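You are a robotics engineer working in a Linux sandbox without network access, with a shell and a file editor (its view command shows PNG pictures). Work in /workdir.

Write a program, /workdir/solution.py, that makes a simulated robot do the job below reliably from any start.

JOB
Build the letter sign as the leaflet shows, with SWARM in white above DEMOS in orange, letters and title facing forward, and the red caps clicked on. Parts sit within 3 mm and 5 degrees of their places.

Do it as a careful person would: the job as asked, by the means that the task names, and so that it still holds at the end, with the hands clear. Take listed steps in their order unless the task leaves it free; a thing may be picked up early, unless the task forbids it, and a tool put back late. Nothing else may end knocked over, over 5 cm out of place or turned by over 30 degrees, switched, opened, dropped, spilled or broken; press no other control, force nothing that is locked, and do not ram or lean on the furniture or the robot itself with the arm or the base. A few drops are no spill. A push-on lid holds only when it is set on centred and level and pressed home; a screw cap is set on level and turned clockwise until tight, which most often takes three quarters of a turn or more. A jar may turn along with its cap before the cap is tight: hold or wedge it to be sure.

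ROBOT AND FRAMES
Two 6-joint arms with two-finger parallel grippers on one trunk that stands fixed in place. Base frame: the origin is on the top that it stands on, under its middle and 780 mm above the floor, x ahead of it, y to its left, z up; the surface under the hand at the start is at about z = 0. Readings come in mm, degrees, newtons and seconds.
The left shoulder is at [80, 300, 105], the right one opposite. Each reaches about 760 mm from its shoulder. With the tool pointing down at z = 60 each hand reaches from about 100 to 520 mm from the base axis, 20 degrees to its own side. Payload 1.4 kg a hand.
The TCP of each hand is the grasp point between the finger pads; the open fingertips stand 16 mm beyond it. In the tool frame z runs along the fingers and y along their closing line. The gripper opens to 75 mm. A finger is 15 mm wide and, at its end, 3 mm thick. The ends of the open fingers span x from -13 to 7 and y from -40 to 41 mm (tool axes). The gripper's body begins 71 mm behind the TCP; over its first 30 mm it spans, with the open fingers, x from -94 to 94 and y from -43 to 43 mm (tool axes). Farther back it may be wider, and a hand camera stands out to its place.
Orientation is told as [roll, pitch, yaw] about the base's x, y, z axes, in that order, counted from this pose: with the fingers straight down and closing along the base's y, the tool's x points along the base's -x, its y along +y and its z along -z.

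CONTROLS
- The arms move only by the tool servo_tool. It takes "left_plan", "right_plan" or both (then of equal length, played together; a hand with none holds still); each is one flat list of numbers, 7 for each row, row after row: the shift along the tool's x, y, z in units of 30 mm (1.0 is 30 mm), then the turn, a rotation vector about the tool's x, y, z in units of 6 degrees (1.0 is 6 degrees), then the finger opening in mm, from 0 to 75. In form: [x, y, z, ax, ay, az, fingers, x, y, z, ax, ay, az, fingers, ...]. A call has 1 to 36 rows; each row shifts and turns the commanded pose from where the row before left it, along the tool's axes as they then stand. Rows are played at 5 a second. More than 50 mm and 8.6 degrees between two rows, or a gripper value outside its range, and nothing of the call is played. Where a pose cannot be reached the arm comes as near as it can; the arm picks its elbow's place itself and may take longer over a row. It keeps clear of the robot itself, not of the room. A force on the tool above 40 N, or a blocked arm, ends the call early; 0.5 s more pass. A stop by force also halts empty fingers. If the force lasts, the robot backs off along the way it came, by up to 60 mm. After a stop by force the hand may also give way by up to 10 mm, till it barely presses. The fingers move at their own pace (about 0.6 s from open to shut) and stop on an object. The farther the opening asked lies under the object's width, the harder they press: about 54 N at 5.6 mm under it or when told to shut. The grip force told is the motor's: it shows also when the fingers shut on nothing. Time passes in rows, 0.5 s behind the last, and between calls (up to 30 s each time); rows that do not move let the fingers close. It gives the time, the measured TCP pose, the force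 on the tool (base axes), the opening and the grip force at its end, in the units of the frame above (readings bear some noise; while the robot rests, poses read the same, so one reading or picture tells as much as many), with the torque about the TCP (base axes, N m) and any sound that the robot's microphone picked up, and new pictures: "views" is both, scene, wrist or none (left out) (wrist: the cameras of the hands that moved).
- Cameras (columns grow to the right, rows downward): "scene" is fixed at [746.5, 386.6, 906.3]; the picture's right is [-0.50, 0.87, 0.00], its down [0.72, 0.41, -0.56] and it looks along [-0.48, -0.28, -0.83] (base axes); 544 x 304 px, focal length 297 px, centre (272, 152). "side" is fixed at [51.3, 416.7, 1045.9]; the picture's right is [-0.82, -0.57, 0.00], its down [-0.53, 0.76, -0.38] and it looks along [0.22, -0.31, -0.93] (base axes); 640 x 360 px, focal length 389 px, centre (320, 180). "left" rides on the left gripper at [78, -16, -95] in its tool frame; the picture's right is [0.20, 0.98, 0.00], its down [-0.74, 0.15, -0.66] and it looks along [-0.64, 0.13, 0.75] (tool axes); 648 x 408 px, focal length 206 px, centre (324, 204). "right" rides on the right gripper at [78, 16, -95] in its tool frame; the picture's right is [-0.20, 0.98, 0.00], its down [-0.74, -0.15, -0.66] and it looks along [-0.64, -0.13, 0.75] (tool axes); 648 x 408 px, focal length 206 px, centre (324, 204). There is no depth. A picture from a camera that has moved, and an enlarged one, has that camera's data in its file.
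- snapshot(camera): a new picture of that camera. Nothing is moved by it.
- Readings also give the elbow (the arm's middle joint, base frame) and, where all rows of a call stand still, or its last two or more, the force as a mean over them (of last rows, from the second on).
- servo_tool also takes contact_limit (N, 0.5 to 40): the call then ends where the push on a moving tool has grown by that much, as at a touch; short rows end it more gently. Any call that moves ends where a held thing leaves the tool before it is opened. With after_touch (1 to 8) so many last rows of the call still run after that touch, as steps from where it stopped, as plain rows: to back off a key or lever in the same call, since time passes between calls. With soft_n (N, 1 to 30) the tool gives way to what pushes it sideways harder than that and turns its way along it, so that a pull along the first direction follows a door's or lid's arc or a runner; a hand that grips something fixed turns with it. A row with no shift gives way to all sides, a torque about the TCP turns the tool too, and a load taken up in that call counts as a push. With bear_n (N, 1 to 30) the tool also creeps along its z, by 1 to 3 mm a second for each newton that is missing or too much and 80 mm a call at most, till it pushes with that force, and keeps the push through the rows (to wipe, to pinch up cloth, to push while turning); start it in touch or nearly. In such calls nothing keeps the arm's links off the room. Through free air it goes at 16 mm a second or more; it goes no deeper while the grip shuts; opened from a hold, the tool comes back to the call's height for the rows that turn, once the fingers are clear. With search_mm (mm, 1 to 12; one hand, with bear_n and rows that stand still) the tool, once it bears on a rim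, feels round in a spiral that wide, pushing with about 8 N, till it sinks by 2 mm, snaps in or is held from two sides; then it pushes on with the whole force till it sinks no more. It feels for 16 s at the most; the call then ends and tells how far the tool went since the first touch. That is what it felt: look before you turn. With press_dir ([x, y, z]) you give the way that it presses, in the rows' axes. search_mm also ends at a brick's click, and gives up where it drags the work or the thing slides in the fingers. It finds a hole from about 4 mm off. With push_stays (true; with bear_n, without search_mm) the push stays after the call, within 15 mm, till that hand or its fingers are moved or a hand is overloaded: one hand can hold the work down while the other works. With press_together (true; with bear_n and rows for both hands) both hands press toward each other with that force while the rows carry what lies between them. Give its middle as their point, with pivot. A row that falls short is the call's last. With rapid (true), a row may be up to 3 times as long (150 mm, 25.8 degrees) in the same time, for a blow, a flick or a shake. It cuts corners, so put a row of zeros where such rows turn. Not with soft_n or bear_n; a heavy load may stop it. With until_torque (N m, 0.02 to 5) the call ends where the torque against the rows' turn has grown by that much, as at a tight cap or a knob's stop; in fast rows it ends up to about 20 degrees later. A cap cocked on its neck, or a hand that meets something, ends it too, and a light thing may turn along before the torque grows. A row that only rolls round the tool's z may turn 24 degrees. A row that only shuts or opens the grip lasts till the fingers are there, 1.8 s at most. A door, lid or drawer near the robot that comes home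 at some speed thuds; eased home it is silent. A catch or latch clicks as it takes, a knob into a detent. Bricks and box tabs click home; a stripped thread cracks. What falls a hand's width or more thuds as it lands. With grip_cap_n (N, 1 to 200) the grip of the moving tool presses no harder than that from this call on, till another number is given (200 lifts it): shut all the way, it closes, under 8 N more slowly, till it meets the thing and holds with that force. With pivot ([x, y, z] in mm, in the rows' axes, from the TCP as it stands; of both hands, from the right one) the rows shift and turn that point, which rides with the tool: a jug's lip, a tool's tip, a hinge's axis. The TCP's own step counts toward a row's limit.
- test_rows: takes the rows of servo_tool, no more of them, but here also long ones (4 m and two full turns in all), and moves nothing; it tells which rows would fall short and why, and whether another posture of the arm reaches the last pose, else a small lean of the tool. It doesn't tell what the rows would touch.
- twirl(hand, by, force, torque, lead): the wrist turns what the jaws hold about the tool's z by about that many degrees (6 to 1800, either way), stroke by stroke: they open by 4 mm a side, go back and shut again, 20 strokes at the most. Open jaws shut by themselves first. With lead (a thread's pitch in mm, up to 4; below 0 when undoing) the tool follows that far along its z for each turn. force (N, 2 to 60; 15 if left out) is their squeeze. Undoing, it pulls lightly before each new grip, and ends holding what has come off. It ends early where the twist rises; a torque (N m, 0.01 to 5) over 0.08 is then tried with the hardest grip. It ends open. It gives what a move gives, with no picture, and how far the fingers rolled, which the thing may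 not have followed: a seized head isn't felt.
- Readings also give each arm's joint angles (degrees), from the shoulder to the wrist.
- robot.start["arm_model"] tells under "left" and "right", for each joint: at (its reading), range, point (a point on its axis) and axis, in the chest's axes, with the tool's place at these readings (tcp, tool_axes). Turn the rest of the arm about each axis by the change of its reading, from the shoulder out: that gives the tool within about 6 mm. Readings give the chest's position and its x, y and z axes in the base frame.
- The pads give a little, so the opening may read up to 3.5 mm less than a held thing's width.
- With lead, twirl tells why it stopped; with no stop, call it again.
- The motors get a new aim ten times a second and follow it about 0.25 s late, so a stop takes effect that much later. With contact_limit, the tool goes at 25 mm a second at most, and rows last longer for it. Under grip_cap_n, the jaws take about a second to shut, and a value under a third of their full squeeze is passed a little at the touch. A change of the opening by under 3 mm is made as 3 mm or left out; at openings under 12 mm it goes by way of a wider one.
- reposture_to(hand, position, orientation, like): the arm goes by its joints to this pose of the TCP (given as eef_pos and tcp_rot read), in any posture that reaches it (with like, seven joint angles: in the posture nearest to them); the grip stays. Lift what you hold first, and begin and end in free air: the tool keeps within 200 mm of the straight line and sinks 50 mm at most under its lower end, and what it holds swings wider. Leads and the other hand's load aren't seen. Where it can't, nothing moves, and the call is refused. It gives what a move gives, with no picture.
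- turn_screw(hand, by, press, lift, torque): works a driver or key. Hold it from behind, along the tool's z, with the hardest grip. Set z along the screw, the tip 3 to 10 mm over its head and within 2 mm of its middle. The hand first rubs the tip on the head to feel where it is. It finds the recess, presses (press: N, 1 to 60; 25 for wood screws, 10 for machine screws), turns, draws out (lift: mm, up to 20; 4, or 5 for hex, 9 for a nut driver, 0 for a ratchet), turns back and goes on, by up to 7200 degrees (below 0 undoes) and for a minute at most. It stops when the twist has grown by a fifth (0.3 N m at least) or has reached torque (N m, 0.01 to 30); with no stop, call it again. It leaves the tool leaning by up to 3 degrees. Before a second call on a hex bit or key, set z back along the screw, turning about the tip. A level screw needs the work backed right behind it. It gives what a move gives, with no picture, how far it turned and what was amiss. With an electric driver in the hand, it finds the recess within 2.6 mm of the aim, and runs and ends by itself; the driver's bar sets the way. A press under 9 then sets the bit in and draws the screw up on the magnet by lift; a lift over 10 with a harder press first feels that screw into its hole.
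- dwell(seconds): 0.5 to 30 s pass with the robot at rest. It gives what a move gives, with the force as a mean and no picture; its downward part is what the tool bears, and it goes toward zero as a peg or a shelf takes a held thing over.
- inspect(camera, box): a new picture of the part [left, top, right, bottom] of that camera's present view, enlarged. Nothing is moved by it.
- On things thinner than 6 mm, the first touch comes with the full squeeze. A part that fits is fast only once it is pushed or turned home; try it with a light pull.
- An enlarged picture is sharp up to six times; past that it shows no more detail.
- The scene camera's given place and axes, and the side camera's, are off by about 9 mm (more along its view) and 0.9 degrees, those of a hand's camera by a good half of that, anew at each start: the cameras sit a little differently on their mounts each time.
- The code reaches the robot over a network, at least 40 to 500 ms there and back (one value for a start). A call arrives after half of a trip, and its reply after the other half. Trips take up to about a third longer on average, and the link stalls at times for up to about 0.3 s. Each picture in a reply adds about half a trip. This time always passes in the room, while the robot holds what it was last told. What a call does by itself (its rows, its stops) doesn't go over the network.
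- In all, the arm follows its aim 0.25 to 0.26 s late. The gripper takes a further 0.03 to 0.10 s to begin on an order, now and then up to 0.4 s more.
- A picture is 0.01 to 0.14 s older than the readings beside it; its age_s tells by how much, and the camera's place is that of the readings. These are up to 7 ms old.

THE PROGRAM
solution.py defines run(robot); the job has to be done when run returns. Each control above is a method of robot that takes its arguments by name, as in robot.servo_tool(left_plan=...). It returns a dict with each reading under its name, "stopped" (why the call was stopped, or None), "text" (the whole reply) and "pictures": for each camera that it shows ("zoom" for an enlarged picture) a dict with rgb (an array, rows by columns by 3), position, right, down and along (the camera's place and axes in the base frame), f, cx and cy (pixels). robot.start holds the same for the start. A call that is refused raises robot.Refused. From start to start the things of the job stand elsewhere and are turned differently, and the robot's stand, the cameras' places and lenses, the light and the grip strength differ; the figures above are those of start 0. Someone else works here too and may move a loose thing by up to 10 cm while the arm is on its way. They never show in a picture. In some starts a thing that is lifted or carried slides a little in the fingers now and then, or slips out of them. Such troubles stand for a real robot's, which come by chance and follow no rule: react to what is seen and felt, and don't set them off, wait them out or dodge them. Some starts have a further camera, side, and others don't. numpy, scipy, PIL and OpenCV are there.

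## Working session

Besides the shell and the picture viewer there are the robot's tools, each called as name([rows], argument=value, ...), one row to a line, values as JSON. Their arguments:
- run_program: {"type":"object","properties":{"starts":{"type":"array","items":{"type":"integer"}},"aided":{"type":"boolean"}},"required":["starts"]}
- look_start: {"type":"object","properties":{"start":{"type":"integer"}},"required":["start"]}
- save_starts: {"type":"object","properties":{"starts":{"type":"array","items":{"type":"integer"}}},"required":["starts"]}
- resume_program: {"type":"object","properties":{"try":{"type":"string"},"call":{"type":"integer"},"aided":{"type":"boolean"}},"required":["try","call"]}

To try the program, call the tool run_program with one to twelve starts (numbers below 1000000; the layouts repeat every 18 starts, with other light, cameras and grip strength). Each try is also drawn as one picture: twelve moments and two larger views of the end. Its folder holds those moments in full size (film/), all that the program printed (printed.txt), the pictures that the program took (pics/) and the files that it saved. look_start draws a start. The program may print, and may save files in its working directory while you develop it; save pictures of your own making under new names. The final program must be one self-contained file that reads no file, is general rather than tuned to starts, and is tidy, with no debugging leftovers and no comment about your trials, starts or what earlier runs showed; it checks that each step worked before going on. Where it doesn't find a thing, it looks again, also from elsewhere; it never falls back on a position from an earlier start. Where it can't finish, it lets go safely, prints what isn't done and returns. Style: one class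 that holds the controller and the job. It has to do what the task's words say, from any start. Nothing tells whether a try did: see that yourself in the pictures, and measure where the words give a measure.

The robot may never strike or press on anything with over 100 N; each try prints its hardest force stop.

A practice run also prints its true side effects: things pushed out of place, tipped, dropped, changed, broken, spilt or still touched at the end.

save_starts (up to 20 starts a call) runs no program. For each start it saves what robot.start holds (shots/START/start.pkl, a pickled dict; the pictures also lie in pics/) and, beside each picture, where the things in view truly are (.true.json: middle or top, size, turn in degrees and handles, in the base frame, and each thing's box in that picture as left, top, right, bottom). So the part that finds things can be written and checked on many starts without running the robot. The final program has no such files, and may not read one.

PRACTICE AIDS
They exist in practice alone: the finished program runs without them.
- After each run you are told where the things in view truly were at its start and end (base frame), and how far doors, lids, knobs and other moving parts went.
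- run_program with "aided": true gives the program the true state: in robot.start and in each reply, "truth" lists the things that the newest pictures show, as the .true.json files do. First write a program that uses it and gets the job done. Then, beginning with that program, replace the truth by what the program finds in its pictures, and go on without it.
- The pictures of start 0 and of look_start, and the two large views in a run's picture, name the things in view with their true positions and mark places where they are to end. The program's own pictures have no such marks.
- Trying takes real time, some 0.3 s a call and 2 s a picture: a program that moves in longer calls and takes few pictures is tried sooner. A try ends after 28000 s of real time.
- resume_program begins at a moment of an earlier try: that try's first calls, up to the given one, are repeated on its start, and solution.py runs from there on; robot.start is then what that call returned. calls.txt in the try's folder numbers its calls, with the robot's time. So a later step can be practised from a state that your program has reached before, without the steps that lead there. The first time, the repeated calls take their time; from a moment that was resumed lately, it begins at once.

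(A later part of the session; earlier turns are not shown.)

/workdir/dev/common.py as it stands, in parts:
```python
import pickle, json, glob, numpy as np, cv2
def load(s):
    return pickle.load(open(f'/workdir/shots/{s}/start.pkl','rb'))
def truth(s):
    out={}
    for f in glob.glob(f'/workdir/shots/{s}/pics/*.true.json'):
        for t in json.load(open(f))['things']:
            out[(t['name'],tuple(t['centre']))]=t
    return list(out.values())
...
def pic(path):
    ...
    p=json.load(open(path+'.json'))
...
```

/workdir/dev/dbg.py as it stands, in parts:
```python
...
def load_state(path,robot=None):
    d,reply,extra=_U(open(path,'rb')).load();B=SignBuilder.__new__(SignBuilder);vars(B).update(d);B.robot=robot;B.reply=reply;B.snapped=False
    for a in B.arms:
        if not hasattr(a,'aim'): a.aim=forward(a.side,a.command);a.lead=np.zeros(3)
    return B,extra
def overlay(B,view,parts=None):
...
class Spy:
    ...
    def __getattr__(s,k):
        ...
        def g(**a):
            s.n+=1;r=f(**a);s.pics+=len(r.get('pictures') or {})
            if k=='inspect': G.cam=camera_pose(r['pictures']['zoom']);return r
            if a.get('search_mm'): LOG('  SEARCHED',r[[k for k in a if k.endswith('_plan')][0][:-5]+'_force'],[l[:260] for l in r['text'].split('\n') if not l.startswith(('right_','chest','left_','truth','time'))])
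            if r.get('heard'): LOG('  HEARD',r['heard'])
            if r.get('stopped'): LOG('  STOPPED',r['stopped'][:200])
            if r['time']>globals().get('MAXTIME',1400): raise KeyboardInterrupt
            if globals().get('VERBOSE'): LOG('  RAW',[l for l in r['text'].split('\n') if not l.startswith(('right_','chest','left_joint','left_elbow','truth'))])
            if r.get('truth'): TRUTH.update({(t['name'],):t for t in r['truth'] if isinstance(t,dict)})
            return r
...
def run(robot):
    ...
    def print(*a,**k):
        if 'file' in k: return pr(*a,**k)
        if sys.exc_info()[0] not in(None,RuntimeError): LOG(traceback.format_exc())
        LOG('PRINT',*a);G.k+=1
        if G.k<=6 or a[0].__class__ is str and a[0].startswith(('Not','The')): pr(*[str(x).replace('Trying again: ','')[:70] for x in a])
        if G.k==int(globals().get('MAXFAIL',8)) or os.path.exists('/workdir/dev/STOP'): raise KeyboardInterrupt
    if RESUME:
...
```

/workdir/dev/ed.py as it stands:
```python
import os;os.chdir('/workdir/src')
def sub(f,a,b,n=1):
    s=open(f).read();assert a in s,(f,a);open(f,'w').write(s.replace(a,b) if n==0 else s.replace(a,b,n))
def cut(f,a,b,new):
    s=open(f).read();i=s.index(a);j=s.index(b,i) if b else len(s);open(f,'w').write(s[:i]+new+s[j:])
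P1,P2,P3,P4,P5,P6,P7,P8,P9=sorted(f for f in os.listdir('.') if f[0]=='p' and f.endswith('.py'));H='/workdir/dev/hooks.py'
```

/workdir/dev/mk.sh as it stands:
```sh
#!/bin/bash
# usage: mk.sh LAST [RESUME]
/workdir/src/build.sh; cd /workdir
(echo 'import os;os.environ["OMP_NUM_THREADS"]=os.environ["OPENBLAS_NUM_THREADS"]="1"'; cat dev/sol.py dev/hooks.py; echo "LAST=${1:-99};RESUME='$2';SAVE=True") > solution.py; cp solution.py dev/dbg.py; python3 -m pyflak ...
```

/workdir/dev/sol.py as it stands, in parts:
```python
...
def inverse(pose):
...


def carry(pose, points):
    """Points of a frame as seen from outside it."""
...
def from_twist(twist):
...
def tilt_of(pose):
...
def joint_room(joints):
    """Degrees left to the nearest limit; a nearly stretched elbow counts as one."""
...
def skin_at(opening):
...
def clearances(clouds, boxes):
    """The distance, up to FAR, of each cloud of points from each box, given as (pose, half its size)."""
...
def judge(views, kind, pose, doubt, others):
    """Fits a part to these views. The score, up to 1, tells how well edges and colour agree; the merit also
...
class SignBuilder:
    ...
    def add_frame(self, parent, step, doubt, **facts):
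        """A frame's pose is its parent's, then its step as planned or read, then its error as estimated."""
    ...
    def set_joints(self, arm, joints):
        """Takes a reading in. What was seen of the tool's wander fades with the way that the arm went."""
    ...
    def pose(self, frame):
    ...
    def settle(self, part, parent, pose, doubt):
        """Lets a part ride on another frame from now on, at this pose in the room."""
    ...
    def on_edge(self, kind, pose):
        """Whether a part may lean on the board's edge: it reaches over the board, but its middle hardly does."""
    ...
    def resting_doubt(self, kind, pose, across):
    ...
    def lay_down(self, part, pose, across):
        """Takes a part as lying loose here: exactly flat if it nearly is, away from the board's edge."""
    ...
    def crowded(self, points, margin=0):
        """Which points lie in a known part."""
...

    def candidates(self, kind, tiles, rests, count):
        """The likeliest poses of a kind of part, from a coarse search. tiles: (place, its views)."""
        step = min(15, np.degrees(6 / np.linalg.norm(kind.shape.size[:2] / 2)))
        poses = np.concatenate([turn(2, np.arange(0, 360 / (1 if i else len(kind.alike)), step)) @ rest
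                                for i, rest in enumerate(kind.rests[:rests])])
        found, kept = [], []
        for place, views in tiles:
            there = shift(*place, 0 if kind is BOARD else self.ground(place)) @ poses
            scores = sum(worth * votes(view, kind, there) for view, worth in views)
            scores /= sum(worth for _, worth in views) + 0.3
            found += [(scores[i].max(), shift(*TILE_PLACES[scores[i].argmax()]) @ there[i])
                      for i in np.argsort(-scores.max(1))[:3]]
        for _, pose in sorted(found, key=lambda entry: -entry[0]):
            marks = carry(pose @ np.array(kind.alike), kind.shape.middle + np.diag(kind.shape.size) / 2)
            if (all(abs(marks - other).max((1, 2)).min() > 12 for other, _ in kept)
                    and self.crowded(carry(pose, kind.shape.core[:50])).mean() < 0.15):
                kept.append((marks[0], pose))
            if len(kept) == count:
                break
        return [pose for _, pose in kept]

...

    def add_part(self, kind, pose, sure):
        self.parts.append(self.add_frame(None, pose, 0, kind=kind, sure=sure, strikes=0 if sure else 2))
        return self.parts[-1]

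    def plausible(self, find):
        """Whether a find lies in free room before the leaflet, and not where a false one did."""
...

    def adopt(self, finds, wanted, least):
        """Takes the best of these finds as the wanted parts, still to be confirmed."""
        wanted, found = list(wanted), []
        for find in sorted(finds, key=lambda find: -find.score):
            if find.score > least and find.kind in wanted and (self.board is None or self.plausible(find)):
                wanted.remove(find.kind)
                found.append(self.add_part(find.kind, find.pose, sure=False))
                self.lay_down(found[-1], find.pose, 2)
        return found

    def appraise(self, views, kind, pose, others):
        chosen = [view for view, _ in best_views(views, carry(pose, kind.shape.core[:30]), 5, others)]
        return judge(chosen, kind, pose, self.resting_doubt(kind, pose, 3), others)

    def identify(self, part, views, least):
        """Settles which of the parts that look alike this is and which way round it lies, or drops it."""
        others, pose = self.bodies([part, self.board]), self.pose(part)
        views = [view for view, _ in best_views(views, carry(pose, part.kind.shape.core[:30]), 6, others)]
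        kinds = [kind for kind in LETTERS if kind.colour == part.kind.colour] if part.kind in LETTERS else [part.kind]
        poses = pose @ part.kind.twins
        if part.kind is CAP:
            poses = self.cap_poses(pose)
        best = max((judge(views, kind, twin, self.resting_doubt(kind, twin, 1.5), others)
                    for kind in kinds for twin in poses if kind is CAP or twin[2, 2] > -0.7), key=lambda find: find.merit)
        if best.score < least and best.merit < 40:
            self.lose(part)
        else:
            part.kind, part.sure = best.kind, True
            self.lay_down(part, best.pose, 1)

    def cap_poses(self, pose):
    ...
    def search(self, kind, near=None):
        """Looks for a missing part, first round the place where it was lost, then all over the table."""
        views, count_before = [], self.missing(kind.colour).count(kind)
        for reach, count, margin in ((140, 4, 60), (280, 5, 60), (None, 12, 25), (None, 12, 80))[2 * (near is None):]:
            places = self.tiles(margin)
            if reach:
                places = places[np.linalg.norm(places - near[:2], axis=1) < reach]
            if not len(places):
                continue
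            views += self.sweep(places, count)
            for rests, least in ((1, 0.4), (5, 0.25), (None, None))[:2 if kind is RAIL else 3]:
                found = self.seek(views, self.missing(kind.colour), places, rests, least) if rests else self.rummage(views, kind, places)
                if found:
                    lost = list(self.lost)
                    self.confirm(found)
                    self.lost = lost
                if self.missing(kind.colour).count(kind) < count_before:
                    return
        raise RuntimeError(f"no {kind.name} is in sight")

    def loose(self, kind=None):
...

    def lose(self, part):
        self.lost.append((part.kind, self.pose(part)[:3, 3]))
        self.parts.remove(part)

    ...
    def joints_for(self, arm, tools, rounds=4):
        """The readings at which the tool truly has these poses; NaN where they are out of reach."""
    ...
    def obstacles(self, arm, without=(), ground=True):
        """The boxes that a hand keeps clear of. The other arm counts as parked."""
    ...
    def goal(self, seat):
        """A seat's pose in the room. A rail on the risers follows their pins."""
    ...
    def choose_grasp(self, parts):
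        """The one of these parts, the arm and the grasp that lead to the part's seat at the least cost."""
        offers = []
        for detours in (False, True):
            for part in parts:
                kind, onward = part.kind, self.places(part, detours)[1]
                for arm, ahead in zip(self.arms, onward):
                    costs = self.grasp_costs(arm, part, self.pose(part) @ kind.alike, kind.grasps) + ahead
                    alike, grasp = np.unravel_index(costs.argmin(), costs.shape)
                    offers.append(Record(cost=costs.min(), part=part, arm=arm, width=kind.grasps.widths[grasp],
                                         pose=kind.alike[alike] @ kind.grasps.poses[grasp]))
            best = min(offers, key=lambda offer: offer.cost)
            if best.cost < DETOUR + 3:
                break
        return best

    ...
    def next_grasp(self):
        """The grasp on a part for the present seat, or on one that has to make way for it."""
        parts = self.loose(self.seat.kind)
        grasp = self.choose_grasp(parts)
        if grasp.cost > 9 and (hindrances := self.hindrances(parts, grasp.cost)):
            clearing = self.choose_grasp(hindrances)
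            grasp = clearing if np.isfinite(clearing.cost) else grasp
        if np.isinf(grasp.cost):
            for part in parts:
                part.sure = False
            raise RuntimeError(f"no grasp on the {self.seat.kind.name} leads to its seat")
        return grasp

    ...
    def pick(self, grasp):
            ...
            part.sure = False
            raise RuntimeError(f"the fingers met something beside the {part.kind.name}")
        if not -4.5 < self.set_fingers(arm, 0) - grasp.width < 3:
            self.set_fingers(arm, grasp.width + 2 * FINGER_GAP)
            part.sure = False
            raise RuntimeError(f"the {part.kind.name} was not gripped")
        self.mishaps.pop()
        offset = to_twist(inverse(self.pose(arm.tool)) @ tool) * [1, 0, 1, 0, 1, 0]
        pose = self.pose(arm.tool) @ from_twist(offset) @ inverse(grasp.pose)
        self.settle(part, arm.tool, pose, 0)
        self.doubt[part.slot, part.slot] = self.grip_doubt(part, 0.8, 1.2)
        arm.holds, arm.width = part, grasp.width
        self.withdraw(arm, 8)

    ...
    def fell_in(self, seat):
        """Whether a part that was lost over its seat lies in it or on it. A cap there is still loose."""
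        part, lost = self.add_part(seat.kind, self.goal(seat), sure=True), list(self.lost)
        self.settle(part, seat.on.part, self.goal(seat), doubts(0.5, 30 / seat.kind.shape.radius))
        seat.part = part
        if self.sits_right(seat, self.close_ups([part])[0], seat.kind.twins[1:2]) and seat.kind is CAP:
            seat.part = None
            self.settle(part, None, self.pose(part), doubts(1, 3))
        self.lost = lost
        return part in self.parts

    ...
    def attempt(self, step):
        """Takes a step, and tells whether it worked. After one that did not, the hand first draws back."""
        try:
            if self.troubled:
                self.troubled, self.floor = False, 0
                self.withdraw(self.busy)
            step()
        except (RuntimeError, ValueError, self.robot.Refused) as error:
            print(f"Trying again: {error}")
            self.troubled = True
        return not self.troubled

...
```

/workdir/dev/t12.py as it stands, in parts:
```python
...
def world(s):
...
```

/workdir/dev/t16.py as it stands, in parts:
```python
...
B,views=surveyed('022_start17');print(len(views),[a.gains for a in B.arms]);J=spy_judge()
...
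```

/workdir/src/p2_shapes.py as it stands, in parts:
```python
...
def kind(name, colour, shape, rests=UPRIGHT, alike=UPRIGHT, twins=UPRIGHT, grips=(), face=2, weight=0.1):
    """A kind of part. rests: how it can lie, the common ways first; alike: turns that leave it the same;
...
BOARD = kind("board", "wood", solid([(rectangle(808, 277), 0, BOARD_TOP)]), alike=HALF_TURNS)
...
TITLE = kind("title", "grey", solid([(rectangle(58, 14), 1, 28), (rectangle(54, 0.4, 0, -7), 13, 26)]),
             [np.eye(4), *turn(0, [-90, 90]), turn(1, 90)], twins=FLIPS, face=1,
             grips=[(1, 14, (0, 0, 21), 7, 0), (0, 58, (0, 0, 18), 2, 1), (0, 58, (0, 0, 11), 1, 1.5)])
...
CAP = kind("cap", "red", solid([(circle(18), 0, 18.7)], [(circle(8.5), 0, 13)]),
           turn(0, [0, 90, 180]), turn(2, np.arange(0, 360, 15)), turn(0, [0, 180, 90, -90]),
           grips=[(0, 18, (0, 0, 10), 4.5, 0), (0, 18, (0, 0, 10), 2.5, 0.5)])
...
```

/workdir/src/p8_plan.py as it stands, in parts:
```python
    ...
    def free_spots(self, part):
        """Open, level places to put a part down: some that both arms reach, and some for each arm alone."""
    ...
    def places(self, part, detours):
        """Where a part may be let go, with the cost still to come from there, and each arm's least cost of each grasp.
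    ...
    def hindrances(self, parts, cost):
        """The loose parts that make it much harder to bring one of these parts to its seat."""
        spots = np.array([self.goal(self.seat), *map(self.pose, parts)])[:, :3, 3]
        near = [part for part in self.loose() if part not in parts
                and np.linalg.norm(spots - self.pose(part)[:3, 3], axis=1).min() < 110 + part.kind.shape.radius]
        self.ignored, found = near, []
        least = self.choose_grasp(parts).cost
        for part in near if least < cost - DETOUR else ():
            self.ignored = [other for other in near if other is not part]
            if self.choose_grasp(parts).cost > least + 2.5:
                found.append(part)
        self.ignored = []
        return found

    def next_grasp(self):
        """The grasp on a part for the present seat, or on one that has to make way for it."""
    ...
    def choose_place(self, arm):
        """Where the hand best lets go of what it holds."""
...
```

```bash
cd /workdir/dev; cat > e_.py <<'E'
from ed import *
cut(P6,"    def add_part(","    def adopt(",'''    def add_part(self, kind, pose, fresh):
        """sure: its pose can be relied on; fresh: not confirmed yet; strikes: how often it could not be picked up."""
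        self.parts.append(self.add_frame(None, pose, 0, kind=kind, sure=not fresh, fresh=fresh, strikes=0))
        return self.parts[-1]

''')
sub(P6,"    def candidates(",'''    def plausible(self, kind, pose):
        """Whether a part at this pose lies in free room before the leaflet, and not where a false find did."""
        middle = carry(pose, kind.shape.middle)
        behind = self.board and self.board.sure and carry(inverse(self.site), middle)[1] > BOARD.shape.size[1] / 2 + 5
        false = any(other is kind and np.linalg.norm(place - middle) < 12 for other, place in self.phantoms)
        return not behind and not false and self.crowded(carry(pose, kind.shape.core[:50])).mean() < 0.13

    def candidates(''')
sub(P6,'''            if (all(abs(marks - other).max((1, 2)).min() > 12 for other, _ in kept)
                    and self.crowded(carry(pose, kind.shape.core[:50])).mean() < 0.15):''','''            if all(abs(marks - other).max((1, 2)).min() > 12 for other, _ in kept) and self.plausible(kind, pose):''')
sub(P6,"(self.board is None or self.plausible(find))","self.plausible(find.kind, find.pose)")
sub(P6,"find.pose, sure=False)","find.pose, fresh=True)")
sub(P9,"self.goal(seat), sure=True)","self.goal(seat), fresh=False)")
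sub(P6,'''        if best.score < least and best.merit < 40:
            self.lose(part)
        else:
            part.kind, part.sure = best.kind, True
            self.lay_down(part, best.pose, 1)
''','''        if (best.score > least or best.merit > 40) and part.strikes < 4:
            part.kind, part.sure, part.fresh = best.kind, True, False
            self.lay_down(part, best.pose, 1)
            return
        if part.fresh or part.strikes >= 4:
            self.phantoms.append((part.kind, carry(pose, part.kind.shape.middle)))
        self.lose(part)
''')
sub(P6,'''        raise RuntimeError(f"no {kind.name} is in sight")''','''        self.phantoms = []
        raise RuntimeError(f"no {kind.name} is in sight")''')
sub(P6,'''    def lose(self, part):''','''    def mistrust(self, part):
        part.sure, part.strikes = False, part.strikes + 1

    def lose(self, part):''')
sub(P8,"                part.sure = False\n","                self.mistrust(part)\n")
sub(P9,"part.sure = False\n","self.mistrust(part)\n",0)
sub(P9,"        arm.holds, arm.width = part, grasp.width\n","        arm.holds, arm.width, part.strikes = part, grasp.width, 0\n")
sub(P9,"except (RuntimeError, ValueError, self.robot.Refused) as error:","except Exception as error:")
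sub(H,"B.snapped=False\n","B.snapped=False\n    for k,v in dict(phantoms=[],leeway=0).items(): vars(B).setdefault(k,v)\n    for p in B.parts: vars(p).setdefault('fresh',False);vars(p).setdefault('strikes',0)\n")
sub(H,"'MAXFAIL',8","'MAXFAIL',12");sub(H,"'MAXTIME',1400","'MAXTIME',1900")
E
python3 e_.py; ./mk.sh 99; python3 t16.py | head -14 | cut -c1-200; cat t12.py; cat par.sh
```

```text
18 [array([1.03, 1.  , 1.04], dtype=float32), array([0.99, 1.  , 1.07], dtype=float32)]
orange 2 
red 2 
white 2 
grey 0 []
  ['title 0.38/-228@[ 499 -100   19]t20', 'riser 0.38/-18@[ 468 -313   56]t1', 'title 0.37/-107@[ 253 -252   22]t2', 'title 0.37/-410@[427  79  19]t1', 'title 0.36/-278@[ 254 -252   21]t5', 'riser 0.3
orange 2 
red 1 
white 2 
grey 2 ['title@[ 499 -100   19] yaw-94 tilt20', 'riser@[ 468 -313   55] yaw-2 tilt0']
  ['title 0.38/-229@[ 499 -100   19]t20', 'riser 0.38/-18@[ 468 -313   56]t1', 'title 0.37/-100@[ 253 -252   22]t4', 'title 0.36/-277@[ 254 -252   21]t5', 'title 0.29/-466@[440  77  20]t3', 'title 0.2
orange 1 
red 1 
white 1 
import pickle,time,sys
from sol import *
from common import load
cv2.setNumThreads(1)
np.set_printoptions(precision=0,suppress=True,linewidth=170)
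KINDS={k.name:k for k in KIT+[BOARD]}
def world(s):
    fr,doubt,vp,arms=pickle.load(open(f'/tmp/all{s}.pkl','rb'));B=SignBuilder(Record(start=load(s)))
    for i,(par,step,err,kn,sc) in enumerate(fr):
        if i>=len(B.frames):
            B.parts.append(B.add_frame(None,step,0,kind=KINDS[kn],sure=True))
            if kn=='board': B.board=B.parts[-1]
            if kn=='base': B.seats[0].part=B.parts[-1]
        B.frames[i].step,B.frames[i].error=step,err
    B.doubt=doubt;p=B.pose(B.board);B.site=p@HALF_TURNS[int(p[0,1]<0)];B.floor=0;B.half_width=590
    return B
if __name__=='__main__':
  for s in map(int,sys.argv[1:]):
    B=world(s);t=time.time();out=[]
    for seat in B.seats[1:]:
        txt=''
        try:
            for hop in range(7):
                if not B.loose(seat.kind): txt='none';break
                B.seat=seat;g=B.next_grasp();txt+='' if g.part.kind is seat.kind else '!'+g.part.kind.name[-3:];arm,part=g.arm,g.part;tool=B.pose(part)@g.pose
                B.busy=arm;B.set_joints(arm,B.joints_for(arm,tool));B.settle(part,arm.tool,B.pose(part),0);arm.holds,arm.width=part,g.width
                pl=B.choose_place(arm);t2=B.tool_for(arm,pl);arm.holds=None
                txt+=f'{arm.side[0]}{g.cost:.0f}'+(f'/{180-tilt_of(tool):.0f}>{180-tilt_of(t2):.0f}' if max(180-tilt_of(tool),180-tilt_of(t2))>14 else '')
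                if pl.seat:
                    txt+='^' if pl.local[2,3] else '';B.settle(part,seat.on.part,B.goal(seat),0);seat.part=part;break
                txt+=f'@{pl.rest[0,3]:.0f},{pl.rest[1,3]:.0f} ';B.settle(part,None,pl.rest,0)
        except RuntimeError as e: txt+='FAIL '+str(e)[:20]
        if not seat.part:
            B.busy.holds=None
            if not B.loose(seat.kind): B.parts.append(B.add_frame(None,np.eye(4),0,kind=seat.kind))
            p=B.loose(seat.kind)[0];B.settle(p,seat.on.part,B.goal(seat),0);seat.part=p
        out.append(seat.name.split()[-1][:3]+':'+txt)
    print(s,f'{time.time()-t:.0f}s',' '.join(out),flush=True)
#!/bin/bash
export OMP_NUM_THREADS=1 OPENBLAS_NUM_THREADS=1
cd /workdir/src; ./build.sh; cd ../dev
python3 $1 0 1 2 3 4 5 6 7 8 > /tmp/a.txt 2>&1 & python3 $1 9 10 11 12 13 14 15 16 17 > /tmp/b.txt 2>&1; wait; cat /tmp/a.txt /tmp/b.txt
```

```bash
cd /workdir/dev; cat > e_.py <<'E'
from ed import *
sub(P6,'''        return judge(chosen, kind, pose, self.resting_doubt(kind, pose, 3), others)
''','''        find = judge(chosen, kind, pose, self.resting_doubt(kind, pose, 3), others)
        find.score -= 0.04 * self.on_edge(kind, find.pose)
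        return find
''')
sub(P6,'''    def appraise(self, views, kind, pose, others):
''','''    def appraise(self, views, kind, pose, others):
        """Judges a candidate. One on the board's edge may tilt to suit the pictures, so it counts for less."""
''')
E
python3 e_.py; ./mk.sh 99; sed -i 's/sure=True))/sure=True,strikes=0,fresh=False))/' t12.py; ls /tmp/all*.pkl | wc -l; ./par.sh t12.py | sed 's/ \(riser\|ris\|rai\|cap\|tit\|[A-Z]\):[lr][0-9]\(\/[0-9>]*\)\?\^\?\b//g' | cut -c1-420
```

```text
18
0 35s@125,65 l0^ S:l22@193,547 l13/35>42@170,560 l1@140,-70 l1^^^^^
1 7s@125,65 l0^@140,-70 l2^^^^^^^
2 11s@110,80 l0^^@365,-10 r1^^^^^
3 9s@125,-70 l0^@125,-70 l1^^^^^
4 12s@155,-115 l2@125,-70 l0^@125,-70 l3^^^^^^^
5 10s@215,-130 l1^@110,-85 l3^^^^^^^^^
6 20s^@380,95 l0^@380,-250 r1^^^@350,275 l1^
7 9s tit:r10@125,-70 l0^@125,-70 l2^^^^^^^
8 87s^ cap:!e Dl5@170,35 !e Rl5@125,-70 l18/30>48@155,110 r1 S:r11/18>18@110,140 l1/18>18^^^^^
9 40s^ cap:l23@310,447 l16/30>48@305,455 l4@425,200 l1^^^^^
10 22s^ cap:l11/18>18@155,-25 r2@170,35 l1@125,-70 r1/18>18 D:l11/18>18@170,35 l1^@125,65 l1^^^^
11 153s tit:FAIL no grasp on the titl^ cap:l29/32>30@365,5 l26/30>30@365,5 l26/30>30@365,5 l26/30>30@365,5 l26/30>30@365,5 l26/30>30@365,5 l26/30>30@365,5 @110,80 r1^^^^@110,80 r1^
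12 50s^@125,-70 r1 R:!e Ml6@125,-70 l23/19>7@395,308 l13/41>36@155,110 r1^^@110,80 l1^^^^
13 42s^ cap:l11@170,35 r1@170,35 r1^^^ O:r23/19>19@335,-343 r13/41>36@125,-70 r1^^
14 21s@125,-70 l0^@125,65 l1@170,35 l1^^^^@170,35 l1^
15 8s^@110,80 r2^^^^^
16 8s^^^@110,590 l1^^^^^
17 4s@125,-70 l0^ cap:none^^^^^^^
```

```bash
cd /workdir/dev; grep "^11" /tmp/b.txt; cat > t20.py <<'E'
from t12 import *
B=world(11);B.seat=B.seats[1];p=B.loose(TITLE)[0];print(B.pose(p)[:3].round(2)*[100,100,100,1],B.pose(B.arms[1].links[0].parent)[:3,3])
B.ignored=[q for q in B.loose() if q is not p];g=TITLE.grasps;arm=B.arms[1]
T=B.pose(p)@g.poses;lean=180-tilt_of(T);room=joint_room(B.joints_for(arm,T,2));C=carry(T,skin_at(g.widths+10));G=clearances(C,B.obstacles(arm,[p]))
for i in np.flatnonzero((lean<45)&(room>0)&(g.widths>20)): print(g.costs[i],round(lean[i]),round(T[i,0,2],1),round(room[i]),{j:round(x,1) for j,x in enumerate(G[i].tolist()) if x<12})
for lee in (0,1.4,3):
    B.leeway=lee;x=B.choose_grasp([p]);print(lee,x.cost)
E
python3 t20.py
```

```text
11 153s tit:FAIL no grasp on the titl ris:r3/30>30 ris:r0 rai:l2 rai:l4^ cap:l1 cap:l2 cap:l2 cap:l29/32>30@365,5 l26/30>30@365,5 l26/30>30@365,5 l26/30>30@365,5 l26/30>30@365,5 l26/30>30@365,5 l26/30>30@365,5  S:r3/30>30 W:l1 A:r1/18>18 R:l6@110,80 r1 M:l2/24>24 D:l1^ E:r1^ M:l1^ O:r1^ S:l6@110,80 r1^
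[[   2.    0.  100.  129.]
 [-100.    0.    2. -262.]
 [   0. -100.    0.    7.]] [  62. -298.  106.]
1.0 42 0.7 8 {7: -44.2, 10: 2.0}
1.0 36 0.6 13 {7: -44.2, 10: 2.3}
1.0 30 0.5 14 {7: -44.2, 10: 2.7}
1.0 24 0.4 15 {7: -44.2, 10: 3.1}
1.0 18 0.3 17 {7: -44.3, 10: 3.5}
1.0 12 0.2 19 {7: -44.1, 10: 4.0}
1.0 6 0.1 22 {7: -44.1, 10: 4.5}
1.0 0 0.0 25 {7: -36.8, 10: 5.0}
1.0 6 -0.1 27 {7: -28.7, 10: 4.3, 11: 10.9}
1.0 12 -0.2 28 {7: -21.7, 10: 3.7, 11: 8.9}
1.0 18 -0.3 27 {7: -14.8, 10: 3.1, 11: 6.9}
1.0 24 -0.4 25 {7: -7.3, 10: 2.5, 11: 5.2}
1.0 30 -0.5 23 {7: 1.5, 10: 2.0, 11: 3.9}
1.0 36 -0.6 20 {10: 1.6, 11: -0.7}
1.0 42 -0.7 18 {10: -6.7, 11: -2.5}
1.0 12 0.2 8 {7: -48.7, 10: 3.7}
1.0 18 0.3 8 {7: -47.5, 10: 3.1}
1.0 24 0.4 9 {7: -48.5, 10: 2.5}
1.0 30 0.5 5 {7: -48.5, 10: 2.0}
1.5 42 0.7 2 {7: -44.2, 10: 2.8}
1.5 36 0.6 13 {7: -44.3, 10: 3.1}
1.5 30 0.5 14 {7: -44.2, 10: 3.5}
1.5 24 0.4 16 {7: -44.2, 10: 4.0}
1.5 18 0.3 17 {7: -44.2, 10: 4.4}
1.5 12 0.2 19 {7: -44.2, 10: 4.9}
1.5 6 0.1 21 {7: -43.9, 10: 5.5}
1.5 0 0.0 24 {7: -35.8, 10: 6.0}
1.5 6 -0.1 26 {7: -28.7, 10: 5.3}
1.5 12 -0.2 28 {7: -22.8, 10: 4.7}
1.5 18 -0.3 26 {7: -15.0, 10: 4.0, 11: 11.8}
1.5 24 -0.4 25 {7: -9.0, 10: 3.4, 11: 8.8}
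1.5 30 -0.5 23 {7: -2.3, 10: 2.9, 11: 5.8}
1.5 36 -0.6 21 {7: 8.9, 10: 2.4, 11: 0.1}
1.5 42 -0.7 18 {10: -6.0, 11: -2.8}
1.5 6 0.1 8 {7: -49.3, 10: 5.3}
1.5 12 0.2 7 {7: -48.0, 10: 4.7}
1.5 18 0.3 7 {7: -46.1, 10: 4.0}
1.5 24 0.4 10 {7: -48.5, 10: 3.4}
1.5 30 0.5 1 {6: 10.8, 7: -48.9, 10: 2.9}
0 20.206396596857903
1.4 20.206396596857903
3 20.206396596857903
```

```bash
cd /workdir/dev; sed -i 's/\.min() < 110 + part.kind.shape.radius\]/.min() < 140 + part.kind.shape.radius]/' ../src/p8_plan.py; ./mk.sh 99; cat > t20.py <<'E'
from t12 import *
B=world(11);B.seat=B.seats[1];p=B.loose(TITLE)[0]
t=time.time();g=B.next_grasp();print(g.part.kind.name,g.cost,time.time()-t)
for seat in B.seats[1:6]:
    q=B.loose(seat.kind)[0];B.settle(q,seat.on.part,B.goal(seat),0);seat.part=q
caps=B.loose(CAP);print([(B.pose(c)[:3,3],round(tilt_of(B.pose(c)))) for c in caps])
c=max(caps,key=lambda c:tilt_of(B.pose(c)))
for seat,q in zip(B.seats[6:9],[q for q in caps if q is not c]): B.settle(q,seat.on.part,B.goal(seat),0);seat.part=q
B.seat=B.seats[9]
for hop in range(3):
    g=B.choose_grasp([c]);arm=g.arm;tool=B.pose(c)@g.pose;print('grasp',arm.side,g.cost,round(180-tilt_of(tool)),'cap axis vs tool z',round(np.degrees(np.arccos(-g.pose[2,2]))))
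    pl,on=B.places(c,True);print(' onward',on.min(1),'stage costs',np.unique(np.round([x.cost for x in pl if not x.seat]))[:12],[tuple(s.round()[:2].tolist()) for s in B.free_spots(c)])
    B.busy=arm;B.set_joints(arm,B.joints_for(arm,tool));B.settle(c,arm.tool,B.pose(c),0);arm.holds,arm.width=c,g.width
    pl=B.choose_place(arm);arm.holds=None;print(' place',pl.pose[:3,3],round(tilt_of(pl.pose)),pl.cost)
    if pl.seat: break
    B.settle(c,None,pl.rest,0)
E
python3 t20.py
```

```text
orange E 5.000371941834938 33.44700646400452
[(array([367., 245.,   6.]), 0), (array([385., 368.,   6.]), 0), (array([387., 415.,   6.]), 0), (array([170., 366.,  20.]), 177)]
grasp left 28.788355337104758 32 cap axis vs tool z 150
 onward [6. 1.] stage costs [ 7.  8.  9. 10. 13. 14. 15. 16. 17. 18. 19. 20.] [(110.0, 80.0), (110.0, -70.0), (110.0, 20.0), (365.0, 5.0), (380.0, 155.0), (335.0, -400.0)]
 place [365.   5.  25.] 180 31.466624057928662
grasp left 26.201076545772846 30 cap axis vs tool z 150
 onward [6. 1.] stage costs [ 7.  8.  9. 10. 13. 14. 15. 16. 17. 18. 19. 20.] [(110.0, 80.0), (110.0, -70.0), (110.0, 20.0), (365.0, 5.0), (380.0, 155.0), (335.0, -400.0)]
 place [365.   5.  25.] 180 31.466624057928662
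grasp left 26.201076545772846 30 cap axis vs tool z 150
 onward [6. 1.] stage costs [ 7.  8.  9. 10. 13. 14. 15. 16. 17. 18. 19. 20.] [(110.0, 80.0), (110.0, -70.0), (110.0, 20.0), (365.0, 5.0), (380.0, 155.0), (335.0, -400.0)]
 place [365.   5.  25.] 180 31.466624057928662
```

```bash
cd /workdir/dev; cat > e_.py <<'E'
from ed import *
sub(P8,"pose=kind.alike[alike] @ kind.grasps.poses[grasp]))","alike=kind.alike[alike], pose=kind.alike[alike] @ kind.grasps.poses[grasp]))")
sub(P9,"@ from_twist(offset) @ inverse(grasp.pose)\n","@ from_twist(offset) @ inverse(grasp.pose) @ grasp.alike\n")
E
python3 e_.py; ./mk.sh 99; sed -i 's/B.settle(part,arm.tool,B.pose(part),0)/B.settle(part,arm.tool,B.pose(part)@g.alike,0)/' t12.py; sed -i "s/out.append(seat.name.split()\[-1\]\[:3\]+':'+txt)/out+=[seat.name.split()[-1][:3]+':'+txt]*(txt.count('@')>1 or 'FAIL' in txt or '!' in txt)/" t12.py; ./par.sh t12.py
```

```text
0 26s S:l22@193,547 l13/35>42@170,560 l1
1 7s 
2 10s 
3 9s 
4 12s 
5 7s 
6 17s 
7 9s 
8 91s cap:!e Dl5@170,35 !e Rl5@125,-70 l18/30>48@155,110 r1
9 34s cap:l23@310,447 l16/30>48@305,455 l4
10 29s 
11 114s tit:!e Er5@110,80 !e Sr6@110,-130 r20/30>48@275,-325 r2 cap:l29/32>48@365,14 r14/42>36@365,-55 r2
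12 62s R:!e Ml6@125,-70 l23/19>7@395,308 l13/41>36@155,110 r1
13 39s O:r23/19>19@335,-343 r13/41>36@125,-70 r1^
14 12s 
15 6s 
16 8s 
17 4s 
```

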